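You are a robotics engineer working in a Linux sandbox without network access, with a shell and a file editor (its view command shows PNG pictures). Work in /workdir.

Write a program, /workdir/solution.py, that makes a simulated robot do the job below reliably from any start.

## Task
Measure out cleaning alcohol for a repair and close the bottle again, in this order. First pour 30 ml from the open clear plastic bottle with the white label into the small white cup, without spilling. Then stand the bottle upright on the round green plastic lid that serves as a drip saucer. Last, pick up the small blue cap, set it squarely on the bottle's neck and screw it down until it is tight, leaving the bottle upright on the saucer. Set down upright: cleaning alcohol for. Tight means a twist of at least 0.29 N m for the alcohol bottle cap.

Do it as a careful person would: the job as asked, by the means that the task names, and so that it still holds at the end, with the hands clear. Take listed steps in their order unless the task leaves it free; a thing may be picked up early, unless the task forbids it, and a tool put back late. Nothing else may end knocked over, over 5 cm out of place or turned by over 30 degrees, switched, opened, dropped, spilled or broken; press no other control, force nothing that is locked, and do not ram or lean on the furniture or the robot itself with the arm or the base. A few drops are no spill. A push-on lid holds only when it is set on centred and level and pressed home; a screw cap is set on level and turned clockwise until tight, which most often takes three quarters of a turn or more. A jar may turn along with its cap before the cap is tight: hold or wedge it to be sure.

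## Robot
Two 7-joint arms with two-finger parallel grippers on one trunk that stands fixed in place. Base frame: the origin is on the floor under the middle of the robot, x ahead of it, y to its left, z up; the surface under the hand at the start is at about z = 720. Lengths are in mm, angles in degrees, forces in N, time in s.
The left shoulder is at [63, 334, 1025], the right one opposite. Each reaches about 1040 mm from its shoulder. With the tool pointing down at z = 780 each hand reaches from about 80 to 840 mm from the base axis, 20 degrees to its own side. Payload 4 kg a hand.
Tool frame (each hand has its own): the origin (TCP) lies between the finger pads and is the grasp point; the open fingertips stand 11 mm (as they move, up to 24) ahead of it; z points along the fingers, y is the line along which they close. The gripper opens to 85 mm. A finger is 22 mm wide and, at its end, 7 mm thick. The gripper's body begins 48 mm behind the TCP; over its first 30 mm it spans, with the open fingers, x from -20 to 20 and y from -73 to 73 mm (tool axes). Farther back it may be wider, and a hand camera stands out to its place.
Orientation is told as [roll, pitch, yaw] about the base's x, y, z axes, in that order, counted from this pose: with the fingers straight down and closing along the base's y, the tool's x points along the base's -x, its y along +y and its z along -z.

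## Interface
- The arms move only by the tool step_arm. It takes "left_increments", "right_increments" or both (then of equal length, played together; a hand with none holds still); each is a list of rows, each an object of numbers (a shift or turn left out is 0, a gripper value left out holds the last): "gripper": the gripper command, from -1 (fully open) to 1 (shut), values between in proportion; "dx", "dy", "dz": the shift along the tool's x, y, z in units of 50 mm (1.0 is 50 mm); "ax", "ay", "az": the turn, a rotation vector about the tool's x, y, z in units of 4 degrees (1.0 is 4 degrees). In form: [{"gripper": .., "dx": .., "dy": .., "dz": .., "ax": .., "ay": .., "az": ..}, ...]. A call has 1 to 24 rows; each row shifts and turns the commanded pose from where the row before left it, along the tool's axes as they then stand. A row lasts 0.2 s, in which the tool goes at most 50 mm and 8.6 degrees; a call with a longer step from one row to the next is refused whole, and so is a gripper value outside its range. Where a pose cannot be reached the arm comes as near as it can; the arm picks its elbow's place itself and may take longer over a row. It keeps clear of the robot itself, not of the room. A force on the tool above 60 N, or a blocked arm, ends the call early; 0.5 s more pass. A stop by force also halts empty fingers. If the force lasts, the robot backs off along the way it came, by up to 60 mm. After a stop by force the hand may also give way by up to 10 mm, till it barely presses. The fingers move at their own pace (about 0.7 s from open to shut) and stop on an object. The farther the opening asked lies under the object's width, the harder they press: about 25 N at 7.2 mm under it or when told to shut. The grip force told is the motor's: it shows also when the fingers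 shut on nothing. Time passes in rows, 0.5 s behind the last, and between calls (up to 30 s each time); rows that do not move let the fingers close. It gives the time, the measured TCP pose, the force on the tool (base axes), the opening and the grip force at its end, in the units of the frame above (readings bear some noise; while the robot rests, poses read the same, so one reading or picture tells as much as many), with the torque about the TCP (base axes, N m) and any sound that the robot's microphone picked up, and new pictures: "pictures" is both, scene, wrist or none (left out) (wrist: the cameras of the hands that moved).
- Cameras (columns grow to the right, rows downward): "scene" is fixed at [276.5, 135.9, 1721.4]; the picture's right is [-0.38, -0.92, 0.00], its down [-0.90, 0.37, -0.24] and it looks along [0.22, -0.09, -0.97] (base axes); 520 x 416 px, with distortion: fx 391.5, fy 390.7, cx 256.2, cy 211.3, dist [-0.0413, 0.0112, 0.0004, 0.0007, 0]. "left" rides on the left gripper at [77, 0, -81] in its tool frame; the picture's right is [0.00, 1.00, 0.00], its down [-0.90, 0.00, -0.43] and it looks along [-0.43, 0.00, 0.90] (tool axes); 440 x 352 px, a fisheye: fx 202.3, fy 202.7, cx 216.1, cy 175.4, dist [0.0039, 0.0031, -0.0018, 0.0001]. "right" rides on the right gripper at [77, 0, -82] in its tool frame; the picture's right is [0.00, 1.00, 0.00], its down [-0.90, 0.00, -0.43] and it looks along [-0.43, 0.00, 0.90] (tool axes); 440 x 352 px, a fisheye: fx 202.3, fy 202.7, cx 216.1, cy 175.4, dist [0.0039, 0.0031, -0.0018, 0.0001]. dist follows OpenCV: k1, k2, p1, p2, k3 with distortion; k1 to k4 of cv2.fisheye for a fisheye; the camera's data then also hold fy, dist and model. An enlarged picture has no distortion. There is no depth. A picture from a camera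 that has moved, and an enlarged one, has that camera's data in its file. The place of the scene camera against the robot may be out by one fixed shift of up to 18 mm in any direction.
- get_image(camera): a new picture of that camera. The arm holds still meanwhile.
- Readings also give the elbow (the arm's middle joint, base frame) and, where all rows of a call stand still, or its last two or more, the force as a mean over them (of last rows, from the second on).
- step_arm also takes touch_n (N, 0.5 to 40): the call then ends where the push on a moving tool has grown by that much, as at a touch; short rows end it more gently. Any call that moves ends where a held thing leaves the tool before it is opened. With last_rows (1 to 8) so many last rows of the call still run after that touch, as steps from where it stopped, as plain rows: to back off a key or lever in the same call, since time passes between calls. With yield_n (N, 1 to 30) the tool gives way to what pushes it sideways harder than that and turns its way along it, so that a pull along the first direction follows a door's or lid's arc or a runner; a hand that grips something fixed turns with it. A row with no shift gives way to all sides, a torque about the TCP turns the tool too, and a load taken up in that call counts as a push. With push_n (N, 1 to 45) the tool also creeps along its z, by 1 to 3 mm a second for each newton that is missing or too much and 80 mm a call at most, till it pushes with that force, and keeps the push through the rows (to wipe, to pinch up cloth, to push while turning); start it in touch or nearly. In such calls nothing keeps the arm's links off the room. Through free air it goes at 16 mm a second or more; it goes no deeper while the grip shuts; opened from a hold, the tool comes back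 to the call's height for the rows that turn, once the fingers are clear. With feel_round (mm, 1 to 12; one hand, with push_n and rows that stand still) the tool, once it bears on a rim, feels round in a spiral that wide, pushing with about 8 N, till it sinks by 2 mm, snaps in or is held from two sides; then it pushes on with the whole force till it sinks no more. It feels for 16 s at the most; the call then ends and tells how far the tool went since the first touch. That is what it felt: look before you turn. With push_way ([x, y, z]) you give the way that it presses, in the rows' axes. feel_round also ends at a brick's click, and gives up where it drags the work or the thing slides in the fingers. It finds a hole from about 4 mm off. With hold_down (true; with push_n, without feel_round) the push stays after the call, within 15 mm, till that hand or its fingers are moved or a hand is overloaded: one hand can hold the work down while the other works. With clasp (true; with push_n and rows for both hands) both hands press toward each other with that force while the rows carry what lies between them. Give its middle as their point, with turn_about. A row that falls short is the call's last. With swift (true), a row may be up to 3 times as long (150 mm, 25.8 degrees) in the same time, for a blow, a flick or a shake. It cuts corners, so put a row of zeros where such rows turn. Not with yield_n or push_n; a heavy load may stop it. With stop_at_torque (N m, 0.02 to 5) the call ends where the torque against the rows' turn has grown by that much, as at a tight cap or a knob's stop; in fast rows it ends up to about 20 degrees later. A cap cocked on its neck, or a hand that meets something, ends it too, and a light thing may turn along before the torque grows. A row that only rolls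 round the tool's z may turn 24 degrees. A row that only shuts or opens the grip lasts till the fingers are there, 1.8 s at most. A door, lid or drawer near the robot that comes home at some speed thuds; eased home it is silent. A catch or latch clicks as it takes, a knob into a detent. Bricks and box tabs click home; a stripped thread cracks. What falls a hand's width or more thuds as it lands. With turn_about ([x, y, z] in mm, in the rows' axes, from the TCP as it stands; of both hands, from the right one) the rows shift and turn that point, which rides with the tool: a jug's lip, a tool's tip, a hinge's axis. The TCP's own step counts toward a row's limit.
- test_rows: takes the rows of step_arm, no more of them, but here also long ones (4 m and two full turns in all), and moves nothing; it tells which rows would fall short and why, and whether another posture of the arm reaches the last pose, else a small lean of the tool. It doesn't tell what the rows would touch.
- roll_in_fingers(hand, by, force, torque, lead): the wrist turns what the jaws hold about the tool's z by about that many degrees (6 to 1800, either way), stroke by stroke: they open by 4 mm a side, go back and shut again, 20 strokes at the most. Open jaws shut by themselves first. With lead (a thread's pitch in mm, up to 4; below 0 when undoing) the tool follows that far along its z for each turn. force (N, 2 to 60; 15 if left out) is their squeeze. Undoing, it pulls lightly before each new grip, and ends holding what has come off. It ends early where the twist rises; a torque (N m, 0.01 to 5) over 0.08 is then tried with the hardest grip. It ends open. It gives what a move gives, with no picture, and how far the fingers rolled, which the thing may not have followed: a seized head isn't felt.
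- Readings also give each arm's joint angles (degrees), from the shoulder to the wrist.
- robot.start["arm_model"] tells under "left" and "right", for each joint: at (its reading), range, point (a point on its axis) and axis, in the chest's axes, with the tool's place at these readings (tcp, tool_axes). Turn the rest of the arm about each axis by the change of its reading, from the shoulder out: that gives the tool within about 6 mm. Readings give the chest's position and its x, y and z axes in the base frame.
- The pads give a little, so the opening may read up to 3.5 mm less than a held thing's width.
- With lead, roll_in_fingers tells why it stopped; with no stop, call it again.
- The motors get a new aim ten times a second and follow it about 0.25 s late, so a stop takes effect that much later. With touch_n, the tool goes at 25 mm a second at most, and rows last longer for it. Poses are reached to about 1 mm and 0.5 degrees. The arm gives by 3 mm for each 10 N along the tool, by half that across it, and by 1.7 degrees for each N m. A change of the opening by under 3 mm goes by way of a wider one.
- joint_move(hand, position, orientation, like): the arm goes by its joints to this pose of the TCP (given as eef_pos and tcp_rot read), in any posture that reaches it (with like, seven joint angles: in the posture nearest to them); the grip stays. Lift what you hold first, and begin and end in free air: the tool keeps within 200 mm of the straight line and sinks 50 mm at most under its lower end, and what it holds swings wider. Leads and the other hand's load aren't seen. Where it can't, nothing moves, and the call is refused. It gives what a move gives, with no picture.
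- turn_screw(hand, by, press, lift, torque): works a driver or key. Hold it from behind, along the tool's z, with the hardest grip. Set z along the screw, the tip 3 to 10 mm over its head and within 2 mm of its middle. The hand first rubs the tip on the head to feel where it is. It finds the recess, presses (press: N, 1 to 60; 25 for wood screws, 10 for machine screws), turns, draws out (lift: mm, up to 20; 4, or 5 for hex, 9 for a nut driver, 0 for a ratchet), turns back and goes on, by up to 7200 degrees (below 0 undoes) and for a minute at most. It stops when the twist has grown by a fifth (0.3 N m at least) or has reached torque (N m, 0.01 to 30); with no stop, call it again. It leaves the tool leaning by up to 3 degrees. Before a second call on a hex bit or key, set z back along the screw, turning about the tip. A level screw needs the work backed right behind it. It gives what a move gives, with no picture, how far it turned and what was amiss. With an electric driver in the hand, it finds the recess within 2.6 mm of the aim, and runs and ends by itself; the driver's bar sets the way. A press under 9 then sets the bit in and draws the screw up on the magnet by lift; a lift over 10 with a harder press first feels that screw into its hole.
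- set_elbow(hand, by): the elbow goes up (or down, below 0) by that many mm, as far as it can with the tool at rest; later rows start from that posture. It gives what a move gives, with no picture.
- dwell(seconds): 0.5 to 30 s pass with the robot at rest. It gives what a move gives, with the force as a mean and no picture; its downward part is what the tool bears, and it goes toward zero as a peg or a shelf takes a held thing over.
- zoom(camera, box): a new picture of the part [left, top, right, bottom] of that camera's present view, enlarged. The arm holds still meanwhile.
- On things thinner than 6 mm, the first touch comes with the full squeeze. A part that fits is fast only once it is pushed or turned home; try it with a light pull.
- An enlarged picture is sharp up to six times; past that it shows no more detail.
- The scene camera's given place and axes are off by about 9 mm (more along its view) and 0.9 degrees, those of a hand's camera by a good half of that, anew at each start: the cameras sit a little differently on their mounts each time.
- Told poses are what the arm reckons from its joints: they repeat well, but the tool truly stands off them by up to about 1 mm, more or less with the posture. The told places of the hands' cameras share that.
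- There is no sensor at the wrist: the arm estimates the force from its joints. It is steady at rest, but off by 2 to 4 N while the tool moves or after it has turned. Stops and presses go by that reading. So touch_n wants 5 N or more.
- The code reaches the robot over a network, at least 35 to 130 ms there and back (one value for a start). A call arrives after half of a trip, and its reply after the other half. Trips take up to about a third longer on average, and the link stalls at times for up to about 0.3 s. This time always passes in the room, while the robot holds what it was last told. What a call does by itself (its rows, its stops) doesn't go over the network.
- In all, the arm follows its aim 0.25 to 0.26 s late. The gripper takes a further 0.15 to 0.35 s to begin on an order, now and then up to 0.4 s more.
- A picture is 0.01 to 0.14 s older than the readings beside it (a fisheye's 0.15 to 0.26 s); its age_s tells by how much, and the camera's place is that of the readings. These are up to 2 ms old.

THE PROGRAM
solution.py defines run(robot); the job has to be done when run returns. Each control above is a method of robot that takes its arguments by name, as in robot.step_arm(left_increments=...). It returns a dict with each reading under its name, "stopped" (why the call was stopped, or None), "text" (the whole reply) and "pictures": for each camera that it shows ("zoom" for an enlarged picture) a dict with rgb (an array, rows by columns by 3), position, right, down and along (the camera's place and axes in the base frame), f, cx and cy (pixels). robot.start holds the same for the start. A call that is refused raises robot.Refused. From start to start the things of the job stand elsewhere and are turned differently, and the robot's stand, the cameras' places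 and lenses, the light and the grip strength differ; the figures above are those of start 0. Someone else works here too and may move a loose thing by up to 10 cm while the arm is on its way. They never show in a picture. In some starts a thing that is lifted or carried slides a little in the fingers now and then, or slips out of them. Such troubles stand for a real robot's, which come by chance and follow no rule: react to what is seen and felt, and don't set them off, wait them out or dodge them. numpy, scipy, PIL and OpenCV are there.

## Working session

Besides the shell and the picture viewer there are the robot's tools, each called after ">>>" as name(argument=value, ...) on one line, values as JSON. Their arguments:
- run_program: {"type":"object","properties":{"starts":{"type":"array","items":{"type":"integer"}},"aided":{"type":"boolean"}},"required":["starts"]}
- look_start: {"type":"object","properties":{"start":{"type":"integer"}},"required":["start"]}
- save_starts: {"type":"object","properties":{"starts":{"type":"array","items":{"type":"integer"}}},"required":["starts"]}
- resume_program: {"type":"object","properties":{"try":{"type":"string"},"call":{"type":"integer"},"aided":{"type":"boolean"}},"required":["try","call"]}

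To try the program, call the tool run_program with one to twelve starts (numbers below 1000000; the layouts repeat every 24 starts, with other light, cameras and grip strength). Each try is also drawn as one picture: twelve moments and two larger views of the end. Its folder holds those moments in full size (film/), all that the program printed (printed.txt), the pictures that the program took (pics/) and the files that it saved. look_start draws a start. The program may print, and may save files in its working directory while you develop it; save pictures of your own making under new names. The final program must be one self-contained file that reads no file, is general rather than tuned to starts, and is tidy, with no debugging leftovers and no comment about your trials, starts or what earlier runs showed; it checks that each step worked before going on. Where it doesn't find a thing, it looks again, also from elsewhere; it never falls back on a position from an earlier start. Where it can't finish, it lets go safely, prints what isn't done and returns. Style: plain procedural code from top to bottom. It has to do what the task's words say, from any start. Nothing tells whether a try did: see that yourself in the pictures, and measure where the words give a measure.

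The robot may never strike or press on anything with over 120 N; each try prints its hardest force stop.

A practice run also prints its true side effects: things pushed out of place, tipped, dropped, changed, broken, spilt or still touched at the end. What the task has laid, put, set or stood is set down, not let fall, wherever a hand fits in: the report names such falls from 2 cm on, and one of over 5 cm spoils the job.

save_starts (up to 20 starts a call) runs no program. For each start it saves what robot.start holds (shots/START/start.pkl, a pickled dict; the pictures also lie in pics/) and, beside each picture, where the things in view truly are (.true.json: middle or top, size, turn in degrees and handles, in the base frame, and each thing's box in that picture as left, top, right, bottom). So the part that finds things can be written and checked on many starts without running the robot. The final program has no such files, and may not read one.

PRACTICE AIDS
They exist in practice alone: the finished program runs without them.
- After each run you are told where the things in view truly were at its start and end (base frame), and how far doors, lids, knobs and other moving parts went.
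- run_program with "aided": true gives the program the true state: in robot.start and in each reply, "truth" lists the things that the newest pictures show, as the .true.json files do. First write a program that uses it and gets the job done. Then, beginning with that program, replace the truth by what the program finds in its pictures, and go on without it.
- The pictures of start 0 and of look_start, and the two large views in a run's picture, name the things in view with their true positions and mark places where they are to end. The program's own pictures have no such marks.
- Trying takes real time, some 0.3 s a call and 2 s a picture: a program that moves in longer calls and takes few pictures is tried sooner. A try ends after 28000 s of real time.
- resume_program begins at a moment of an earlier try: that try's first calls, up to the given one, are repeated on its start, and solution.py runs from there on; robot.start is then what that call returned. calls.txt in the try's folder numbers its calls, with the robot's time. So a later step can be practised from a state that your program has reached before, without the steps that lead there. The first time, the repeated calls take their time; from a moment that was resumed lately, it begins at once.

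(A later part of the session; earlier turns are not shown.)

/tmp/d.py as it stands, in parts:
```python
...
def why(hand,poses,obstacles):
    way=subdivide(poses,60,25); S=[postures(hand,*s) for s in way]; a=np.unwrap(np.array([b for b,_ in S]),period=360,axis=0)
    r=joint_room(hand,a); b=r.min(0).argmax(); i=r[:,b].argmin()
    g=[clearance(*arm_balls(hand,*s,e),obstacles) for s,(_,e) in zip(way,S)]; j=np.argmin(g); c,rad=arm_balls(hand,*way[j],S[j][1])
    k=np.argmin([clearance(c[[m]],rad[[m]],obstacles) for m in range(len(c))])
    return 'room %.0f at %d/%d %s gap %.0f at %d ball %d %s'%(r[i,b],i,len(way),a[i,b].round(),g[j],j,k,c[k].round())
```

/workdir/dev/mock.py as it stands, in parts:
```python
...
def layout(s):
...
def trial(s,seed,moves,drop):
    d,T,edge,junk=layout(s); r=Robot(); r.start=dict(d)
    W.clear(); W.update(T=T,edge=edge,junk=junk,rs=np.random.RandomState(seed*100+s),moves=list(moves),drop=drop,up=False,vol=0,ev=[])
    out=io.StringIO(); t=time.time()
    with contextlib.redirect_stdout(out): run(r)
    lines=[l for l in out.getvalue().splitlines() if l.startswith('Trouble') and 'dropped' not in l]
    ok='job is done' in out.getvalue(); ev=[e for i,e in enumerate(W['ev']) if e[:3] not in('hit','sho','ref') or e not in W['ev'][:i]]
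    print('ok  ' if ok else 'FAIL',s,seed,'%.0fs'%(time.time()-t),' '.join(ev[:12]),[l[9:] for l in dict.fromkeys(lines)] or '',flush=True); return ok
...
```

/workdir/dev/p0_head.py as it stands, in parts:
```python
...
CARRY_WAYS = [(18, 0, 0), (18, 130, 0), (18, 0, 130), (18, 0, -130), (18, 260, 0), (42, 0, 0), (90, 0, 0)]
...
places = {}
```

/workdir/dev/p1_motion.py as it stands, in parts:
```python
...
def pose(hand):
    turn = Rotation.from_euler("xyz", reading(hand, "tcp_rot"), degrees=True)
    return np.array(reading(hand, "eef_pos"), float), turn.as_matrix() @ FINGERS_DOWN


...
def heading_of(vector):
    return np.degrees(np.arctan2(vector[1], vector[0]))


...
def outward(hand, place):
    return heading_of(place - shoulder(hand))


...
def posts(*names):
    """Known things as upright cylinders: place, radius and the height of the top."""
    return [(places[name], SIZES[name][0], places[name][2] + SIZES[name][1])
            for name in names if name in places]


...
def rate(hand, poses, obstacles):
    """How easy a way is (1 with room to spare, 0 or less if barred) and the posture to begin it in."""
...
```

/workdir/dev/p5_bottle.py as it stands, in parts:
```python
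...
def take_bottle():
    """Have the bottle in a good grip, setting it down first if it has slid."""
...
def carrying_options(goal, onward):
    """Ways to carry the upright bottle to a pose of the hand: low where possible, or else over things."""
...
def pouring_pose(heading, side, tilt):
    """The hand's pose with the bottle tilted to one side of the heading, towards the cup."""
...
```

```bash
cd /workdir; cat dev/p4_slide.py dev/p5_bottle.py
```

```text
# ---------------------------------------------------------------- sliding the saucer into reach and back

def next_stops(goals, others):
    """The ends of the first legs of the saucer's best routes, of one or two legs, to any of some goals."""
    if not len(goals):
        raise RuntimeError("there is no room for the saucer within reach")
    start, radius = places["saucer"], SIZES["saucer"][0]
    stops = np.vstack([goals, grid((start + goals.mean(axis=0)) / 2, (200, 200, 0), 50)])
    stops = stops[norm(stops - start, axis=1) > 15, None]
    room = np.minimum(*(room_at(np.linspace(ends, stops, 21)[1:], *others).min(axis=0) for ends in (start, goals)))
    rest = norm(goals - stops, axis=2)
    costs = norm(stops - start, axis=2) + rest + 150 * (rest > 0) + 15 * np.maximum(radius + 25 - room, 0)
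    costs = np.where(room > radius, costs, np.inf).min(axis=1)
    return [stops[i, 0] for i in np.argsort(costs)[:24:4] if np.isfinite(costs[i])]


def sliding_options(stroke, goals, others, hand):
    start = places["saucer"]
    for rank, stop in enumerate(next_stops(goals, others)):
        travel = unit(stop - start)
        for turn in range(-70, 71, 10):
            heading = outward(hand, (start + stop) / 2) + turn
            side = travel if stroke is PULL else -towards(heading)
            slant = 1 - abs(towards(heading) @ travel) if stroke is PULL else 12 * (1 + side @ travel)
            for extra, dip in enumerate(stroke["dips"] if slant <= 1 else ()):
                axes = aim(heading, dip)
                first, last = (place + side * offset - axes @ [-11, 0, stroke["lead"]]
                               for place, offset in zip((start, stop), stroke["offsets"]))
                away = UP * 80 - towards(heading) * 50
                way = [(position, axes) for position in
                       (first + away, first + UP * 20, first + UP * 3, last + UP * 3, last + away)]
                yield rank / 8 + abs(turn) / 300 + (slant + extra) / 3, [aloft(*way[0]), *way]


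def slide_saucer(stroke, goals, others):
    """Slide the saucer with the fingertips, by one leg of its route to one of some goals."""
    options, obstacles = partial(sliding_options, stroke, goals, others), partial(posts, *others)
    hand = handiest(options, obstacles(), "slide the saucer")
    set_opening(hand, stroke["opening"])
    _, first, last, away = (position for position, _ in come_near(hand, "saucer", options, obstacles, 2))
    if state["home"] is None:
        state["home"] = places["saucer"]
    if not touch_down(hand, 27) or abs(pose(hand)[0][2] - first[2] + 2) > 5:
        raise RuntimeError("the fingertips did not come down at the saucer")
    say("touch", pose(hand)[0] - first)
    position, axes = pose(hand)
    position += UP * stroke["lift"]
    travel = unit(last - first)
    move(hand, (position, axes), (position + travel * 25, axes), step=3)
    places["saucer"] = places["saucer"] + last - first - travel * np.ptp(stroke["offsets"])
    move(hand, (position + last - first, axes), step=6)
    shift(hand, UP * 20 - travel * 12, step=6)
    move(hand, (away, axes), step=15)
    set_opening(hand, FULL_OPENING)
    if not settle(hand, "saucer"):
        raise RuntimeError("the saucer is not where it was slid to")
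    park(hand)


def capping_reach(spots):
    return norm(flat(spots - shoulder("right")), axis=-1)


def fetch_saucer():
    """Pull the saucer to where the right hand can stand upright over it, unless it lies there."""
    others = ("bottle", "cup", "cap")
    for _ in range(4):
        if capping_reach(places["saucer"]) < CAPPING_REACH:
            return
        spots = grid(TABLE_MIDDLE, (220, 300, 0), 20)
        roomy = (room_at(spots, *others) > 85) & (room_at(spots, "cup", "cap") > 105)
        slide_saucer(PULL, spots[roomy & (capping_reach(spots) < CAPPING_REACH - 20)], others)
    raise RuntimeError("the saucer did not come within reach")


def return_saucer():
    """Push the saucer, with the closed bottle on it, back to where it lay."""
    for _ in range(8):
        if state["home"] is None or norm(places["saucer"] - state["home"]) < 25:
            return
        spots = grid(state["home"], (12, 12, 0), 12)
        merits = np.minimum(room_at(spots, "cup"), 75) - 0.1 * norm(spots - state["home"], axis=1)
        riding = on_saucer()
        slide_saucer(PUSH, spots[[merits.argmax()]], ["cup"] if riding else ["cup", "bottle"])
        if riding:
            places["bottle"] = places["saucer"] + UP * SAUCER_FLOOR
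    raise RuntimeError("the saucer did not get back to its place")


# ---------------------------------------------------------------- taking and carrying the bottle

def grasp_way(heading, dip, height, behind):
    """Stops on the way to a grip round the standing bottle."""
    stops = [(places["bottle"] - towards(heading) * (behind + back) + UP * (height + up), aim(heading, dip))
             for back, up in ((105, 90), (55, 10), (0, 0))]
    return [aloft(*stops[0]), *stops]


def lifting_options(hand):
    onward = flat(TABLE_MIDDLE) + UP * TRAVEL_HEIGHT, aim(outward(hand, TABLE_MIDDLE), 15)
    for turn in range(-90, 91, 10):
        way = grasp_way(outward(hand, places["bottle"]) + turn, 15, 50, 3)
        yield abs(turn) / 200, [*way, way[1], onward]


def close_on_bottle(options):
    move_exactly("left", *come_near("left", "bottle", options, partial(posts, "cup"), 3)[0])
    set_opening("left", 57)
    set_opening("left", 0)
    if not holds("left", BOTTLE_WIDTH):
        let_go_of_bottle()
        raise RuntimeError("the fingers did not close on the bottle")


def let_go_of_bottle():
    set_opening("left", 57)
    set_opening("left", FULL_OPENING)
    state["grip"] = None
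    position, axes = pose("left")
    back = -unit(flat(axes[:, 2]))
    move("left", (position + back * 25 + UP * 25, axes), (position + back * 70 + UP * 90, axes), step=12)


def note_grip(foot, axis):
    """Keep the bottle's pose in the tool frame, where the pads hold it midway between them."""
    position, axes = pose("left")
    foot, axis = np.array([foot - position, axis]) @ axes * [1, 0, 1]
    across = np.array([0.0, -1.0, 0.0])
    state["grip"] = foot, np.column_stack([np.cross(across, unit(axis)), across, unit(axis)])


def held_bottle():
    """The held bottle's foot and axes; their x lies along the hand's heading."""
    position, axes = pose("left")
    return position + axes @ state["grip"][0], axes @ state["grip"][1]


def hand_for(foot, frame):
    axes = frame @ state["grip"][1].T
    return foot - axes @ state["grip"][0], axes


def upright_at(foot):
    """The hand's pose with the bottle upright on a given foot, at the present heading."""
    return hand_for(foot, rotation(UP * heading_of(held_bottle()[1][:, 0])))


def see_held_bottle():
    """Measure anew how the bottle sits in the fingers."""
    foot, frame = held_bottle()
    picture = holds("left", BOTTLE_WIDTH) and close_up("left", foot, *SIZES["bottle"], axes=frame)
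    shape = CAPPED_BOTTLE if state["capped"] else SHAPES["bottle"]
    found = picture and locate_in_fingers(picture, shape, foot, frame, pose("left")[1])
    if not found or found["score"] < LEAST_SCORES["bottle"]:
        raise RuntimeError("the bottle is not seen in the fingers")
    note_grip(found["place"], found["axes"][:, 2])


def well_held():
    """Whether the bottle still sits about where the fingers took it."""
    foot, frame = state["grip"]
    ahead, _, height = -foot @ frame
    return abs(ahead + 3) < 7 and abs(height - 50) < 12 and abs(lean_of(frame[:, 2]) - 105) < 8


def take_bottle():
    """Have the bottle in a good grip, setting it down first if it has slid."""
    if state["grip"] and not well_held():
        put_bottle_aside()
    if not state["grip"]:
        close_on_bottle(lifting_options)
        note_grip(places["bottle"], UP)
        see_held_bottle()


def carrying_options(goal, onward):
    """Ways to carry the upright bottle to a pose of the hand: low where possible, or else over things."""
    foot = held_bottle()[0]
    goal_height = (goal[0] + goal[1] @ state["grip"][0])[2]
    for height, back, aside in CARRY_WAYS:
        lifted = upright_at(flat(foot) + UP * (TABLE + height))
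        over = goal[0] + UP * (TABLE + height - goal_height), goal[1]
        axes = lifted[1] @ rotation(turn_between(lifted[1], goal[1]) / 2)
        halfway = (lifted[0] + over[0]) / 2 - unit(flat(axes[:, 2])) * back + axes[:, 1] * aside, axes
        yield height / 70 + np.hypot(back, aside) / 700, [pose("left"), lifted, halfway, over, goal, *onward]


def carry(options, purpose):
    """Carry the bottle by the best of some options, and return what else that option tells."""
    foot = held_bottle()[0]
    obstacles = posts("cup") + [post for post in posts("saucer") if norm(flat(post[0] - foot)) > 95]
    for _, way, *rest in islice(ranked("left", options, obstacles), 12):
        if in_reach("left", way[1:]):
            move("left", way[1], step=6, turn=2)
            move("left", *way[2:4], step=14, turn=4)
            see_held_bottle()
            return rest
    raise RuntimeError(f"the left arm has no free way to {purpose}")


def set_bottle_down(spot):
    """Bring the bottle upright over a spot near by, sink until it stands, and let go."""
    foot = held_bottle()[0]
    level = UP * max(foot[2], TABLE + 20)
    move("left", upright_at(flat(foot) + level), upright_at(flat(spot) + level), step=10, turn=2)
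    for _ in range(3):
        see_held_bottle()
        move("left", upright_at(spot + UP * 9), step=6, turn=2)
        touched = touch_down("left", 16)
        see_held_bottle()
        foot, frame = held_bottle()
        if touched and foot[2] < spot[2] + 3.5 and lean_of(frame[:, 2]) < 4:
            places["bottle"] = flat(foot) + UP * spot[2]
            let_go_of_bottle()
            return
    raise RuntimeError("the bottle did not come to stand")


def put_bottle_aside():
    below = flat(held_bottle()[0]) + UP * TABLE
    spots = grid(below, (120, 120, 0), 30)
    options = [(cost + norm(spot - below) / 100, way, spot)
               for spot in spots[room_at(spots, "cup", "saucer", "cap") > 45]
               for cost, way in carrying_options(upright_at(spot + UP * 18), [])]
    set_bottle_down(*carry(options, "a free spot"))


def standing_options():
    """Ways to a stop beside the saucer, from where it can be seen."""
    for turn in range(-75, 76, 15):
        heading = outward("left", places["saucer"]) + turn
        frame = rotation(UP * heading)
        over = hand_for(places["saucer"] + UP * SAUCER_FLOOR, frame)
        for side in (-50, 50):
            beside = hand_for(places["saucer"] - towards(heading + side) * 120 + UP * 18, frame)
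            ease = rate("left", [beside, over], posts("cup"))[0]
            for cost, way in carrying_options(beside, [(over[0] + UP * 90, over[1])]) if ease > 0 else ():
                yield cost + abs(turn) / 200 - ease, way


def stand_bottle_on_saucer():
    for _ in range(5):
        if capping_reach(places["saucer"]) >= CAPPING_REACH and not state["tight"]:
            clear_hands()
            fetch_saucer()
        take_bottle()
        planned = places["saucer"]
        carry(standing_options(), "the saucer")
        see_from_carry("saucer")
        if norm(places["saucer"] - planned) < 10:
            set_bottle_down(places["saucer"] + UP * SAUCER_FLOOR)
            if settle("left", "bottle") and sight("left", "saucer") and on_saucer():
                return
    raise RuntimeError("the bottle did not get onto the saucer")


def on_saucer():
    return norm(flat(places["bottle"] - places["saucer"])) < 20


def see_from_carry(name):
    """See a thing from the hand that carries the bottle, or else with the scene camera."""
    if not (settle("left", name) or search("scene", name, TABLE_MIDDLE, TABLE_REACH)):
        raise RuntimeError(f"the {name} is no longer where it was")


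# ---------------------------------------------------------------- pouring

def pouring_pose(heading, side, tilt):
    """The hand's pose with the bottle tilted to one side of the heading, towards the cup."""
    ahead = towards(heading + side)
    tilted = rotation(np.cross(UP, ahead) * tilt)
    back, height = (np.interp(tilt, LIP_WAY[:, 0], column) for column in LIP_WAY.T[1:])
    lip = places["cup"] - towards(heading + 55 * np.sign(side)) * back + UP * height
    return hand_for(lip - tilted @ (ahead * MOUTH_RADIUS + UP * MOUTH_HEIGHT), tilted @ rotation(UP * heading))


def pouring_options():
    for turn in range(-90, 91, 15):
        heading = outward("left", places["cup"]) + turn
        for side in (-80, -65, 65, 80):
            tilting = [pouring_pose(heading, side, tilt) for tilt in (0, 45, 92)]
            ease = rate("left", tilting, [])[0]
            for cost, way in carrying_options(tilting[0], []) if ease > 0 else ():
                yield cost + abs(turn) / 300 - abs(side) / 50 - ease, way, heading, side


def tilt_bottle(heading, side, end, turn):
    start = lean_of(held_bottle()[1][:, 2])
    tilts = np.linspace(start, end, int(abs(end - start) / turn) + 2)[1:]
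    move("left", *(pouring_pose(heading, side, tilt) for tilt in tilts), step=12)


def cup_volume():
    """The liquid in the cup in ml, from the height at which its tint ends on the far wall."""
    picture = close_up("left", places["cup"], *SIZES["cup"], margin=4)
    found = picture and locate(picture, SHAPES["cup"], places["cup"], (4.5, 4.5, 0), 1)
    if not found or found["score"] < LEAST_SCORES["cup"]:
        raise RuntimeError("the cup is no longer seen in its place")
    heights = np.arange(0, 45, 0.25)
    radii = np.interp(heights, *CUP_INSIDE)
    far_side = np.radians(heading_of(found["place"] - picture["position"])) + np.linspace(-0.5, 0.5, 41)
    wall = found["place"] + np.array([ring(radius, height, far_side) for radius, height in zip(radii, heights)])
    tint = sample(tones(picture, 1.5), project(picture, wall))[..., 1:].sum(axis=2)
    fall = gaussian_filter1d(np.median(tint[:-8] - tint[8:], axis=1), 1.5)
    level = heights[4:-4][fall.argmax()] if fall.max() > 0.022 else 0
    return np.pi * (radii[(heights > CUP_FLOOR) & (heights <= level)] ** 2).sum() * 0.25 / 1000


def trickle(heading, side, limit, volume):
    """Tilt on up to a limit while watching the cup, until the dose is in or the flow has had its time."""
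    # A rippling surface reads about 2 ml low.
    enough = max(DOSE - 2, volume + 1.5)
    tilt_bottle(heading, side, 72, 5)
    for tilt in [*np.linspace(75, limit, 7), *[None] * 8]:
        before, volume = volume, cup_volume()
        if volume + np.clip(volume - before, 0, 2) >= enough:
            return
        if tilt:
            see_held_bottle()
            tilt_bottle(heading, side, tilt, 1)
        else:
            call("dwell", seconds=0.5)


def pour():
    limit = FLOW_TILT + (DOSE + 1) / FLOW_PER_DEGREE
    for _ in range(10):
        take_bottle()
        planned = places["cup"]
        heading, side = carry(pouring_options(), "the cup")
        see_from_carry("cup")
        see_held_bottle()
        if norm(places["cup"] - planned) > 10 or not well_held():
            continue
        move("left", pouring_pose(heading, side, 0), step=10, turn=2)
        volume = cup_volume()
        if volume < DOSE - 2:
            try:
                trickle(heading, side, limit, volume)
            finally:
                tilt_bottle(heading, side, 0, 3.5)
            call("dwell", seconds=1)
            volume = cup_volume()
            see_held_bottle()
        if volume >= DOSE - 2:
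            print(f"The cup holds {volume:.1f} ml.")
            return
        limit += min(0.7 * (DOSE - volume) / FLOW_PER_DEGREE, 3)
    raise RuntimeError("the dose did not get into the cup")
```

```bash
cd /workdir; cat dev/p6_cap.py dev/p7_main.py
```

```text
# ---------------------------------------------------------------- fetching the cap

def pinch_pose(place, heading, dip):
    """The hand's pose with the lowest part of the fingertips at a place."""
    axes = aim(heading, dip)
    return place - axes @ [np.clip((dip - 90) / 3.3, -11, 11), 0, 23], axes


def pinch_way(heading, dip):
    """Stops on the way down to a pinch of the cap."""
    grip, axes = pinch_pose(places["cap"], heading, dip)
    stops = [(grip + UP * 20 - axes[:, 2] * 70, axes), (grip + UP * 14, axes), (grip, axes)]
    return [aloft(*stops[0]), *stops]


def pinch_cap(hand, options, obstacles):
    """Pinch the cap, lift it a little and return the rest of the chosen way."""
    _, (grip, axes), *state["trail"] = come_near(hand, "cap", options, obstacles, 2)
    move_exactly(hand, grip + UP * 10, axes)
    if not touch_down(hand, 17):
        raise RuntimeError("the fingertips did not come down beside the cap")
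    say("touch", pose(hand)[0] - grip)
    play(hand, [{}] * 5 + [{"gripper": gripper_value(CAP_WIDTH - 4)}] + [{}] * 6,
         push_n=7, push_way=(-UP @ axes).tolist())
    say("pinched", pose(hand)[0] - grip, reading(hand, "opening"), reading(hand, "grasp_force"))
    shift(hand, UP * 15, step=4)
    if not holds(hand, CAP_WIDTH):
        raise RuntimeError("the fingers did not get hold of the cap")
    return state["trail"]


def lay_cap_down(hand):
    if not touch_down(hand, 23):
        raise RuntimeError("the cap did not come down on the table")
    shift(hand, UP * 1.5)
    set_opening(hand, 45)
    shift(hand, UP * 30, step=8)


def put_cap_back(hand):
    """Take the held cap back along its way and lay it down where it was."""
    nearest = np.argmin([norm(position - pose(hand)[0]) for position, _ in state["trail"]])
    shift(hand, UP * max(state["trail"][nearest][0][2] - pose(hand)[0][2], 0), step=8)
    move(hand, *state["trail"][nearest::-1], step=20)
    lay_cap_down(hand)


def rim_gap(heading):
    """How far the fingertips stay from the saucer's rim when they come down beside the cap."""
    tips = places["cap"] + grid(np.zeros(3), (8, 24, 0), 8) @ aim(heading, 90).T
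    return np.abs(norm(flat(tips - places["saucer"]), axis=1) - 55).min()


def relaying_options(hand):
    """Ways to take the cap to a roomy spot; an upturned one is there tipped beyond upright."""
    spots = grid(TABLE_MIDDLE, (260, 300, 0), 20)
    room = np.minimum(room_at(spots) + 50, room_at(spots, "bottle", "cup", "saucer"))
    costs = (norm(spots - places["cap"], axis=1) + 8 * np.maximum(125 - room, 0)
             + 8 * np.maximum(np.abs(capping_reach(spots) - 550) - 110, 0))
    turn_over = state["upturned"] and room_at(places["cap"], "saucer") > 30
    for rank, spot in enumerate(spots[np.argsort(costs)[:30:10]]):
        ahead = outward(hand, spot)
        for turn in range(-150, 151, 15):
            heading = outward(hand, places["cap"]) + turn
            cost = rank / 5 + abs(turn) / 400 + (hand == "left") / 5 + max(7 - rim_gap(heading), 0) / 4
            for dip in (85, 70, 55):
                way = [pinch_pose(places["cap"] + UP * 15, heading, dip), pinch_pose(spot + UP * 15, ahead, dip)]
                yield cost + 4 - dip / 50, [*pinch_way(heading, dip), *way, pinch_pose(spot + UP * 90, ahead, 90)]
            for aside in (-140, -90, 90, 140) if turn_over else ():
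                way = [pinch_pose(places["cap"] + UP * 15, heading, 30), pinch_pose(spot + UP * 22, ahead, 60),
                       *(pinch_pose(spot + UP * height, ahead + aside, dip)
                         for height, dip in ((25, 90), (18, 135), (90, 90)))]
                yield cost + abs(aside) / 1000, [*pinch_way(heading, 30), *way]


def relay_cap():
    obstacles = partial(posts, "bottle", "cup")
    set_opening("left", PINCH_OPENING)
    hand = handiest(relaying_options, obstacles(), "get at the cap")
    *way, lookout = pinch_cap(hand, relaying_options, obstacles)
    move(hand, *way, step=15)
    lay_cap_down(hand)
    places["cap"] = flat(lookout[0]) + UP * TABLE
    move(hand, lookout)
    if not settle(hand, "cap"):
        raise RuntimeError("the cap is not where it was laid")
    clear_hands()


def picking_options(holder, hand):
    """Ways to pick up the cap and bring it over the bottle, crosswise to the hand that holds that."""
    across = heading_of(holder[1][:, 2]) + 90
    offset = flat(places["cap"] - places["bottle"])
    over = [pinch_pose(places["bottle"] + UP * 160, across - turn, 90) for turn in (0, 100)]
    for turn in range(-150, 151, 30):
        for extra, near in enumerate((max(1 - 130 / norm(offset), 0), 0)):
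            way = [pinch_pose(places["cap"] - offset * part + UP * height, across + turn, 90)
                   for part, height in ((0, 15), (near, 15), (near, 160))]
            yield abs(turn) / 300 + extra / 3, [*pinch_way(across + turn, 90), *way, *over]


def around_holder(holder):
    """The obstacles for the right hand while the left one holds the bottle."""
    centres, radii = arm_balls("left", *holder, postures("left", *holder)[1])
    return posts("bottle", "cup") + list(zip(centres, radii, centres[:, 2] + radii))


def holding_options(hand):
    """Ways to take hold of the bottle on the saucer that leave room to pick up the cap."""
    for turn in range(-75, 76, 15):
        way = grasp_way(outward(hand, places["bottle"]) + turn, 8, 52, 10)
        ease = 1
        if not state["capped"]:
            obstacles = around_holder(way[-1])
            pick = best_of("right", picking_options(way[-1], "right"), obstacles)
            ease = rate("right", pick[1], obstacles)[0] if pick else 0
        if ease > 0:
            yield abs(turn) / 200 - ease, way


def ready_cap():
    """Shift the cap, or turn it over, until it lies the right way up where it can be picked up."""
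    for _ in range(5):
        set_opening("right", PINCH_OPENING)
        if (not state["upturned"] and room_at(places["cap"], "saucer") > 30
                and best_of("left", holding_options("left"), posts("cup"))):
            return
        relay_cap()
    raise RuntimeError("the cap did not come to lie ready")


def pick_up_cap():
    holder = pose("left")
    way = pinch_cap("right", partial(picking_options, holder), partial(around_holder, holder))
    if state["upturned"]:
        raise RuntimeError("the cap is upside down")
    move("right", *way[1:-1], step=20)


# ---------------------------------------------------------------- screwing the cap on

def see_part(camera, shape, foot):
    """Find the neck, or the cap while it is off the table; return the middle of its top and its axis."""
    name, height, lean = ("neck", NECK_HEIGHT, 0.01) if shape is NECK else ("cap", CAP_HEIGHT, 8)
    picture = close_up(camera, foot, 14, height, margin=14)
    found = picture and locate(picture, shape, foot, (9, 9, 4.5), 2, lean)
    if not found or found["score"] < (0.33 if shape is NECK else 0.55):
        raise RuntimeError(f"the {camera} camera does not show the {name}")
    return found["place"] + found["axes"][:, 2] * height, found["axes"][:, 2]


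def see_held_cap(camera):
    call("dwell", seconds=0.5)
    if not holds("right", CAP_WIDTH):
        raise RuntimeError("the cap has left the fingers")
    position, axes = pose("right")
    return see_part(camera, LIFTED_CAP if camera == "right" else CAP_SKIRT, position + axes[:, 2] * CAP_AHEAD)


def seat_cap():
    """Line the cap up with the neck, each camera judging across its view, and lower it onto the thread."""
    top = see_held_cap("right")[0]
    from_above, mouth = (see_part(camera, NECK, places["bottle"] + UP * (MOUTH_HEIGHT - NECK_HEIGHT))[0]
                         for camera in ("right", "left"))
    position, axes = pose("right")
    position = flat(position + from_above - top) + UP * (mouth[2] + 4 + CAP_AHEAD)
    along, across = unit(flat(pose("left")[1][:, 2])), pose("left")[1][:, 1]
    for nudge in (0, 1.5, -3):
        position = position + along * nudge
        for _ in range(4):
            move_exactly("right", position, axes)
            top, axis = see_held_cap("left")
            aside = (mouth - top) @ across
            say("aside", aside, "along", (mouth - top) @ along, "lean", lean_of(axis))
            if abs(aside) < 0.6 and lean_of(axis) < 1.5:
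                break
            upright = rotation(np.degrees(np.cross(axis, UP))) @ axes
            position = position + across * aside + (axes - upright)[:, 2] * (CAP_AHEAD - CAP_HEIGHT)
            axes = upright
        hover = pose("right")[0][2]
        touched = touch_down("right", 20)
        standing = top[2] - (hover - pose("right")[0][2]) - mouth[2]
        say("standing", standing, pose("right")[0][2] - places["bottle"][2])
        if touched and 4.7 < standing < 9 and holds("right", CAP_WIDTH):
            play("right", [{}] * 3, push_n=5)
            set_opening("right", 45)
            state["capped"] = True
            shift("right", UP * 25, step=8)
            return
    raise RuntimeError("the cap did not settle on the thread")


def see_seated_cap():
    call("dwell", seconds=0.5)
    return see_part("left", LIFTED_CAP, places["bottle"] + UP * (CAPPED_HEIGHT - CAP_HEIGHT))


def tighten_cap():
    """Take the seated cap deep between the fingers and turn it until it is tight."""
    top = see_seated_cap()[0]
    axes = aim(heading_of(pose("left")[1][:, 2]) + 90, 90)
    if norm(pose("right")[0] - top) > 60:
        swing("right", [(top + UP * 100 - towards(outward("right", top)) * 60, axes), (top, axes)])
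        move("right", (top + UP * 45, axes))
    for twist in TIGHT_TWISTS:
        set_opening("right", 45)
        move_exactly("right", top + UP * 14, axes)
        stopped = call("roll_in_fingers", hand="right", by=540, force=15, torque=twist, lead=3)["stopped"]
        set_opening("right", 45)
        move("right", (top + UP * 45, pose("right")[1]), (top + UP * 45, axes), step=8)
        top, axis = see_seated_cap()
        say("tight", top - places["bottle"], lean_of(axis))
        if "rose to the torque" in (stopped or "") and lean_of(axis) < 3:
            state["tight"] = True
            print(f"The cap sits squarely and took a twist of {twist} N m.")
            return
    raise RuntimeError("the cap did not become tight")


def close_bottle():
    if not on_saucer() or capping_reach(places["saucer"]) > CAPPING_REACH + 10:
        stand_bottle_on_saucer()
    if not state["capped"]:
        ready_cap()
    close_on_bottle(holding_options)
    if not state["capped"]:
        pick_up_cap()
        seat_cap()
    tighten_cap()
    clear_hands()


# ---------------------------------------------------------------- the job

def clear_hands():
    """Set down whatever is held, and take the open hands to their rests."""
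    for hand in ("right", "left"):
        if holds(hand, CAP_WIDTH) and not state["capped"]:
            put_cap_back(hand)
        if hand == "left" and holds(hand, BOTTLE_WIDTH) and state["grip"]:
            put_bottle_aside()
        if hand == "left" and (holds(hand, BOTTLE_WIDTH) or state["grip"]):
            let_go_of_bottle()
        rise(hand)
        if reading(hand, "opening") < FULL_OPENING - 5:
            set_opening(hand, FULL_OPENING)
        park(hand)


def look_around():
    clear_hands()
    pictures = survey("left") + survey("right")
    find_again(*(name for name in SHAPES if name not in places))
    chart_room(pictures)


def tidy_up():
    """Put the saucer back, and make sure that the closed bottle still stands on it."""
    return_saucer()
    find_again("saucer", "bottle")
    if not on_saucer():
        stand_bottle_on_saucer()
        clear_hands()


def succeeds(*actions):
    try:
        for action in actions:
            action()
    except (RuntimeError, state["robot"].Refused) as trouble:
        print(f"Trouble: {trouble}")
        return False
    return True


def run(robot):
    cameras = ("scene", "left", "right")
    places.clear()
    state.update(robot=robot, now=robot.start, views={}, grip=None, home=None, trail=[],
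                 upturned=False, capped=False, tight=False,
                 mounts=dict.fromkeys(cameras, np.zeros(6)), doubts=dict.fromkeys(cameras, 8.0))
    wide_view("scene")
    steps = [(look_around, "finding the things"), (fetch_saucer, "getting the saucer within reach"),
             (pour, "pouring 30 ml into the cup"), (stand_bottle_on_saucer, "standing the bottle on the saucer"),
             (close_bottle, "screwing the cap tight"), (tidy_up, "leaving the saucer in its place")]
    afresh = [clear_hands, partial(find_again, "saucer", "bottle", "cup", "cap")]
    for count, (step, _) in enumerate(steps):
        for retry in range(ATTEMPTS):
            state["retry"] = retry
            if succeeds(*afresh if count and retry else [], step):
                break
        else:
            succeeds(clear_hands, return_saucer)
            print("Not done:", ", ".join(purpose for _, purpose in steps[count:]))
            return
    print("The job is done.")
```

```bash
cd /workdir; cat dev/mock.py dev/dbg.py dev/build.sh dev/ed.py dev/sum.sh /tmp/d.py
```

```text
# kinematic mock: runs the whole program with perfect vision on perturbed layouts
import sys,io,contextlib,traceback
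exec(open('/workdir/dev/core.py').read())
class Refused(Exception): pass
class Robot: Refused=Refused
W={}
def say(*a): pass
def layout(s):
    d,T=shot(s); T.setdefault('cap',np.array([784.,-150,720])); O={}
    for ss in (s,s+24):
        for f in glob.glob(f'/workdir/shots/{ss}/pics/000_*.true.json'):
            for t in json.load(open(f))['things']: O[t['name']]=t
    b=np.array(O['dusting brush']['centre'][:2]) if 'dusting brush' in O else np.array([598 if s==6 else 498 if s in(5,14,21) else 548,-465 if T['cap'][1]<-190 else -415])
    off=b-[548,-415]; c=T['cap'][:2]
    junk=[(c+[0,-150],10),(c+[-50,-150],10)]+[(b+np.array([.985,.17])*k,10) for k in range(-90,91,20)]+[(off+[578,-520],35),(off+[430,-540],80)]
    return d,T,320+off[0],junk
def setpose(hand,p,A,like=None):
    n=state['now']; n[hand+'_eef_pos']=list(p); n[hand+'_tcp_rot']=list(Rotation.from_matrix(A@FINGERS_DOWN).as_euler('xyz',degrees=True))
    q,el=postures(hand,p,A); like=n[hand+'_joint angles'] if like is None else like
    n[hand+'_joint angles']=q[np.argmin(norm(q-like,axis=1))]
def stepped(hand,rows):
    p,A=pose(hand); out=[]
    for r in rows:
        p=p+A@[50*r.get(k,0) for k in('dx','dy','dz')]; A=A@rotation([4*r.get(k,0) for k in('ax','ay','az')]); out.append((p,A))
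    return out
def rows_in_reach(hand,rows):
    way=subdivide([pose(hand),*stepped(hand,rows)],40,15); q=np.array([postures(hand,*w)[0] for w in way])
    i=np.argmin(norm(q[0]-reading(hand,'joint angles'),axis=1)); q=np.unwrap(q[:,i],period=360,axis=0)
    ok=joint_room(hand,q).min()>0
    if not ok: W['ev'].append('short:'+'/'.join(f.name for f in traceback.extract_stack()[-4:-1])+str(q[joint_room(hand,q).argmin()].round()))
    return ok
def play(hand,rows,**o):
    for r,(p,A) in zip(rows,stepped(hand,rows)):
        setpose(hand,p,A)
        if 'gripper' in r:
            op=(1-r['gripper'])*42.5; f=0
            if op==0: op,f=49,20
            elif abs(op-23)<1: op,f=27,12; W['cap0']=A.T@UP*(-1 if W['up'] else 1)
            elif holds(hand,49) and state['grip']: W['T']['bottle']=flat(held_bottle()[0])+UP*places['bottle'][2]
            elif holds(hand,27): W['T']['cap']=flat(p+A[:,2]*23)+UP*TABLE; W['up']=(A@W['cap0'])[2]<0
            state['now'][hand+'_opening'],state['now'][hand+'_grasp_force']=op,f
        elif r:
            c,rad=arm_balls(hand,p,A,postures(hand,p,A)[1]); k=3 if hand=='left' and state['grip'] else 0
            g=clearance(c[k:],rad[k:],[(W['T']['cup'],30,770)])
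            if g<0: W['ev'].append('hit:'+'/'.join(f.name for f in traceback.extract_stack()[-4:-2]))
def call(control,**k):
    if control=='joint_move':
        A=Rotation.from_euler('xyz',k['orientation'],degrees=True).as_matrix()@FINGERS_DOWN; p=np.array(k['position'])
        if joint_room(k['hand'],postures(k['hand'],p,A)[0]).max()<=0: W['ev'].append('refused'); raise Refused('no')
        setpose(k['hand'],p,A,k['like'])
    return dict(stopped='rose to the torque' if control=='roll_in_fingers' else None,text='')
def caller(*names): return any(f.name in names for f in traceback.extract_stack())
def touch_down(hand,depth):
    p,A=pose(hand); setpose(hand,p-UP*(20 if caller('slide_saucer') else 9 if caller('set_bottle_down') else 12 if caller('seat_cap') else 10),A); return True
def examine(camera,name,guess,reach):
    if name in W['moves'] and caller('come_near','see_from_carry'):
        W['T'][name]=free_spot(name,W['T'][name],50,100); W['moves'].remove(name); W['ev'].append('%s->%s'%(name,W['T'][name][:2].round()))
    if name=='saucer' and caller('slide_saucer') and not caller('come_near'):
        if state['tight']: W['T']['bottle']=places['saucer']+UP*3
        if norm(W['T']['saucer']-places['saucer'])>1: W['ev'].append(('push' if state['tight'] else 'pull')+camera[0].upper()+str(places['saucer'][:2].round().astype(int)))
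        W['T']['saucer']=places['saucer']
    places[name]=W['T'][name].copy()
    if name=='cap': state['upturned']=W['up']
    return dict(place=places[name])
def free_spot(name,at,lo,hi,insaucer=False):
    rs=W['rs']
    while True:
        p=flat(at)+towards(rs.uniform(0,360))*rs.uniform(lo,hi)+UP*TABLE; r=SIZES[name][0]; m=0 if insaucer else 15
        if p[0]>W['edge']+r+m and all(norm(flat(p-q))>r+SIZES[n][0]+m for n,q in W['T'].items() if n!=name and not(insaucer and n=='saucer')) and all(norm(p[:2]-q)>r+k+m for q,k in W['junk']):
            ds=norm(flat(p-W['T']['saucer']))
            if insaucer and 42<ds<70: continue
            return p+UP*3*(insaucer and ds<45)
def wide_view(c): pass
def see_held_bottle(): pass
def cup_volume():
    W['vol']=max(W['vol'],(lean_of(held_bottle()[1][:,2])-80.2)*4.75); return W['vol']
def see_part(camera,shape,foot):
    if W['drop'] and holds('right',27):
        W['drop']-=1; W['T']['cap']=free_spot('cap',W['T']['bottle'],38,W['rs'].choice([42,110,220]),True); W['up']=W['rs'].rand()<.4; state['now']['right_opening']=22
        W['ev'].append('drop%s%s'%((W['T']['cap']-W['T']['bottle'])[:2].round(),'U'*W['up'])); raise RuntimeError('dropped')
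    return foot+UP*(NECK_HEIGHT if shape is NECK else CAP_HEIGHT),UP
def look_around():
    for h in('left','right'): setpose(h,*rest_pose(h),like=np.zeros(7))
    places.update({k:v.copy() for k,v in W['T'].items()})
    G=grid(TABLE_MIDDLE,(*TABLE_REACH,0),4); room=np.min([G[:,0]-W['edge'],W['edge']+900-G[:,0]]+[norm(G[:,:2]-q,axis=1)-k-4 for q,k in W['junk']],axis=0)
    state['room']=np.maximum(room,0).reshape(221,221).T[...,None]
def noted(name):
    f=globals()[name]
    def g(*a): W['ev'].append(name.split('_')[0]); return f(*a)
    globals()[name]=g
for n in('relay_cap','put_bottle_aside'): noted(n)
def trial(s,seed,moves,drop):
    d,T,edge,junk=layout(s); r=Robot(); r.start=dict(d)
    W.clear(); W.update(T=T,edge=edge,junk=junk,rs=np.random.RandomState(seed*100+s),moves=list(moves),drop=drop,up=False,vol=0,ev=[])
    out=io.StringIO(); t=time.time()
    with contextlib.redirect_stdout(out): run(r)
    lines=[l for l in out.getvalue().splitlines() if l.startswith('Trouble') and 'dropped' not in l]
    ok='job is done' in out.getvalue(); ev=[e for i,e in enumerate(W['ev']) if e[:3] not in('hit','sho','ref') or e not in W['ev'][:i]]
    print('ok  ' if ok else 'FAIL',s,seed,'%.0fs'%(time.time()-t),' '.join(ev[:12]),[l[9:] for l in dict.fromkeys(lines)] or '',flush=True); return ok
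if __name__=='__main__':
    import warnings; warnings.simplefilter('ignore')
    moves=[m for m in sys.argv[1].split(',') if m in SHAPES]; drop=sys.argv[1].count('drop')
    for seed in eval(sys.argv[2]):
        for s in (eval(sys.argv[3]) if len(sys.argv)>3 else range(24)): trial(s,seed,moves,drop)


# ---- development wrapper
import pickle, time, warnings, traceback
np.set_printoptions(precision=1, suppress=True, linewidth=200)
TRUE = {}; LOG = []
_N = {'bottle': 'bottle', 'cup': 'cup', 'lid': 'saucer', 'cap': 'cap'}
CALLS = [0]
def _truth(r):
    for t in r.get('truth', []):
        n = _N.get(t['name'].split()[-1])
        if n:
            new = np.array(t['centre'][:2] + [t['foot_top_z'][0]], float)
            TRUE[n] = new; TRUE[n + '_'] = (t['yaw'], t['tilt'])
def say(*a):
    with open('log.txt', 'a') as f: print('[%d %.0fs]' % (CALLS[0], state['now']['clock']), *a, file=f)
_call = call
STATES = {}
def call(control, **k):
    import copy
    STATES[CALLS[0]] = copy.deepcopy(({a: b for a, b in state.items() if a not in ('robot', 'now', 'views', 'room')}, places))
    try:
        r = _call(control, **k)
    except Exception as e:
        CALLS[0] += 1; say('REFUSED', control, str(e)[:200]); raise
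    CALLS[0] += 1; _truth(r)
    if r.get('stopped'): say('stopped:', control, r['stopped'][:110])
    if control == 'test_rows' and 'fall short' in r['text']: say('SHORT', r['text'][:300])
    for line in r['text'].splitlines():
        if 'sound' in line: say(line[:150])
    if control == 'roll_in_fingers': say([l for l in r['text'].splitlines() if l.split(':')[0] in ('fingers rolled', 'strokes', 'stopped')], r['right_eef_pos'], r['right_tcp_rot'], r['right_moment'], r['right_opening'])
    return r
def keep(kind, **k):
    LOG.append(dict(kind=kind, n=CALLS[0], truth=dict(TRUE), now={a: b for a, b in state['now'].items() if a != 'pictures'}, **k))
_locate = locate
def locate(picture, shape, guess, *a, **k):
    f = _locate(picture, shape, guess, *a, **k)
    n = ([k for k in SHAPES if SHAPES[k] is shape] + ['tips' if 'edges' in shape else 'neck' if shape is NECK else 'cbottle' if shape is CAPPED_BOTTLE else 'ucap' if shape is UPTURNED_CAP else 'lcap'])[0]
    if n in ('neck', 'lcap'): say('     lean', f['axes'][:2, 2] * 57.3, 'dz %.1f' % (f['place'] - guess)[2], [TRUE.get(k) for k in (('bottle', 'bottle_') if n == 'neck' else ('cap', 'cap_'))])
    say('  fit', n, '%.2f' % f['score'], f['place'], 'd=%d' % norm(f['place'] - picture['position']), 'from guess', (f['place'] - guess)[:2], *(['ERR', f['place'] - TRUE[n]] if n in TRUE else []))
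    keep(n, f=f)
    return f
_lif = locate_in_fingers
def locate_in_fingers(picture, shape, foot, frame, tool, *a):
    f = _lif(picture, shape, foot, frame, tool, *a)
    say('  held %.2f' % f['score'], 'slid', (f['place'] - foot) @ frame, 'swung', turn_between(frame, f['axes']), 'tcp in thing', (pose('left')[0] - f['place']) @ f['axes'])
    keep('held', f=f)
    return f
_true_up = true_up
def true_up(hand, *s):
    t = time.time(); r = _true_up(hand, *s)
    say('MOUNT', hand, state['mounts'][hand][:3], state['mounts'][hand][3:] * 10, '%.1fs' % (time.time() - t))
    return r
def _trace(name):
    f = globals()[name]
    def g(*a, **k):
        say('>>', name, *[x for x in a if isinstance(x, (str, float, int)) or (isinstance(x, np.ndarray) and x.size < 4)])
        r = f(*a, **k)
        if isinstance(r, (float, int, bool, np.bool_, np.ndarray)): say('<<', name, r if isinstance(r, np.ndarray) else round(float(r), 2))
        return r
    globals()[name] = g
for _n in TRACED.split():
    if _n in globals(): _trace(_n)
_run = run
def run(robot):
    _truth(robot.start)
    try:
        _run(robot)
    except Exception:
        print(traceback.format_exc()[-600:]); say(traceback.format_exc())
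    say('END', TRUE)
    pickle.dump({'at': STATES, 'room': np.float32(np.round(state.get('room', 0)))}, open('states.pkl', 'wb'))
    pickle.dump(LOG, open('log.pkl', 'wb'))
#!/bin/bash
# usage: build.sh            -> final file
#        build.sh dbg [test] -> with logging (and a test's own run)
cd /workdir
cat dev/p[0-9]_*.py > solution.py
if [ "$1" = dbg ]; then
  [ -n "$2" ] && cat "$2" >> solution.py
  echo "TRACED = '''$(cat dev/traced.txt)'''" >> solution.py
  cat dev/dbg.py >> solution.py
fi
python3 -m py_compile solution.py && wc -l solution.py
def sub(f,a,b):
    f='/workdir/dev/'+f; s=open(f).read(); assert s.count(a)==1,(f,a,s.count(a)); open(f,'w').write(s.replace(a,b))
def func(f,name,new):
    f='/workdir/dev/'+f; s=open(f).read(); a=s.index('def %s('%name); b=s.find('\n\n\n',a)
    open(f,'w').write(s[:a]+new.strip('\n')+(s[b:] if b>0 else '\n') if new.strip() else s[:a]+s[b+3:])
#!/bin/bash
for d in "$@"; do echo "== $d"; grep -h "MOUNT\|<< cup_volume\|>> trickle\|standing\|tight \|pinched\|touch \[\|SHORT\|REFUSED\|sound\|fingers rolled\|>> put_bottle_aside\|>> relay\|>> slide_saucer\|Error\|left the tool\|>> carry" $d/log.txt | sed 's/^\[\([0-9]*\) [0-9]*s\]/\1/; s/<< cup_volume/v/; s/^[0-9]* v / /' | cut -c1-${W:-60} | tr '\n' '|'; echo; done
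__name__='x'
exec(open('/workdir/dev/mock.py').read())
ATTEMPTS=1
def why(hand,poses,obstacles):
    way=subdivide(poses,60,25); S=[postures(hand,*s) for s in way]; a=np.unwrap(np.array([b for b,_ in S]),period=360,axis=0)
    r=joint_room(hand,a); b=r.min(0).argmax(); i=r[:,b].argmin()
    g=[clearance(*arm_balls(hand,*s,e),obstacles) for s,(_,e) in zip(way,S)]; j=np.argmin(g); c,rad=arm_balls(hand,*way[j],S[j][1])
    k=np.argmin([clearance(c[[m]],rad[[m]],obstacles) for m in range(len(c))])
    return 'room %.0f at %d/%d %s gap %.0f at %d ball %d %s'%(r[i,b],i,len(way),a[i,b].round(),g[j],j,k,c[k].round())
```

```bash
cd /workdir; cat > /tmp/a.py <<'E'
exec(open('/tmp/d.py').read())
import warnings; warnings.simplefilter('ignore')
for s in range(24):
    d,T,edge,junk=layout(s); print(s,{k:v[:2].round().astype(int).tolist() for k,v in T.items()},round(edge))
def pour():
    take_bottle()
    print('hand',pose('left')[0],heading_of(pose('left')[1][:,2]))
    for turn in range(-135,136,15):
        heading = outward("left", places["cup"]) + turn
        for side in (-80,80):
            tilting = [pouring_pose(heading, side, tilt) for tilt in (0, 45, 92)]
            e=rate('left',tilting,[])[0]
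            print(turn,side,'%.2f'%e,why('left',tilting,[]))
            if e>0:
                for (cost,way),cw in zip(carrying_options(tilting[0],[]),CARRY_WAYS):
                    print('      ',cw,'%.2f'%rate('left',way,posts('cup','saucer'))[0],why('left',way,posts('cup','saucer')))
    raise SystemExit
trial(15,0,[],0)
E
OMP_NUM_THREADS=1 python3 /tmp/a.py
```

```text
0 {'bottle': [400, 193], 'cup': [651, 241], 'saucer': [748, 26], 'cap': [550, -105]} 320
1 {'bottle': [549, -128], 'cup': [787, 231], 'saucer': [772, 88], 'cap': [651, -150]} 320
2 {'bottle': [488, 195], 'cup': [649, 183], 'saucer': [926, 74], 'cap': [600, -43]} 370
3 {'bottle': [405, -212], 'cup': [552, 176], 'saucer': [602, 36], 'cap': [455, -200]} 270
4 {'bottle': [457, -228], 'cup': [668, 271], 'saucer': [753, -100], 'cap': [533, -150]} 270
5 {'bottle': [299, 235], 'cup': [660, 317], 'saucer': [703, 170], 'cap': [500, 30]} 270
6 {'bottle': [758, 154], 'cup': [1003, 45], 'saucer': [984, 187], 'cap': [784, -150]} 370
7 {'bottle': [342, -88], 'cup': [462, 93], 'saucer': [668, -93], 'cap': [362, -150]} 270
8 {'bottle': [493, 62], 'cup': [531, 407], 'saucer': [842, -182], 'cap': [651, -100]} 270
9 {'bottle': [454, 64], 'cup': [765, 137], 'saucer': [884, -227], 'cap': [608, -200]} 320
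10 {'bottle': [448, 0], 'cup': [588, 377], 'saucer': [845, 36], 'cap': [634, -100]} 270
11 {'bottle': [527, 172], 'cup': [529, 371], 'saucer': [833, 223], 'cap': [686, -100]} 270
12 {'bottle': [338, -62], 'cup': [576, 118], 'saucer': [827, 5], 'cap': [500, -108]} 270
13 {'bottle': [367, -28], 'cup': [319, 97], 'saucer': [575, 55], 'cap': [390, -150]} 270
14 {'bottle': [633, 124], 'cup': [311, 220], 'saucer': [560, -45], 'cap': [500, -134]} 270
15 {'bottle': [468, 111], 'cup': [361, 377], 'saucer': [602, -175], 'cap': [428, -100]} 320
16 {'bottle': [619, -185], 'cup': [519, 329], 'saucer': [795, -164], 'cap': [542, -150]} 370
17 {'bottle': [343, -90], 'cup': [383, 151], 'saucer': [496, -230], 'cap': [387, -200]} 320
18 {'bottle': [658, 7], 'cup': [554, 304], 'saucer': [769, 106], 'cap': [590, -150]} 320
19 {'bottle': [552, 282], 'cup': [373, 299], 'saucer': [741, -84], 'cap': [550, -83]} 320
20 {'bottle': [700, 178], 'cup': [601, -100], 'saucer': [842, -40], 'cap': [699, -200]} 370
21 {'bottle': [341, 205], 'cup': [502, 219], 'saucer': [571, 79], 'cap': [450, -150]} 270
22 {'bottle': [642, 168], 'cup': [543, 280], 'saucer': [861, 19], 'cap': [723, -100]} 320
23 {'bottle': [521, 132], 'cup': [667, 150], 'saucer': [862, -51], 'cap': [629, -200]} 320
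```

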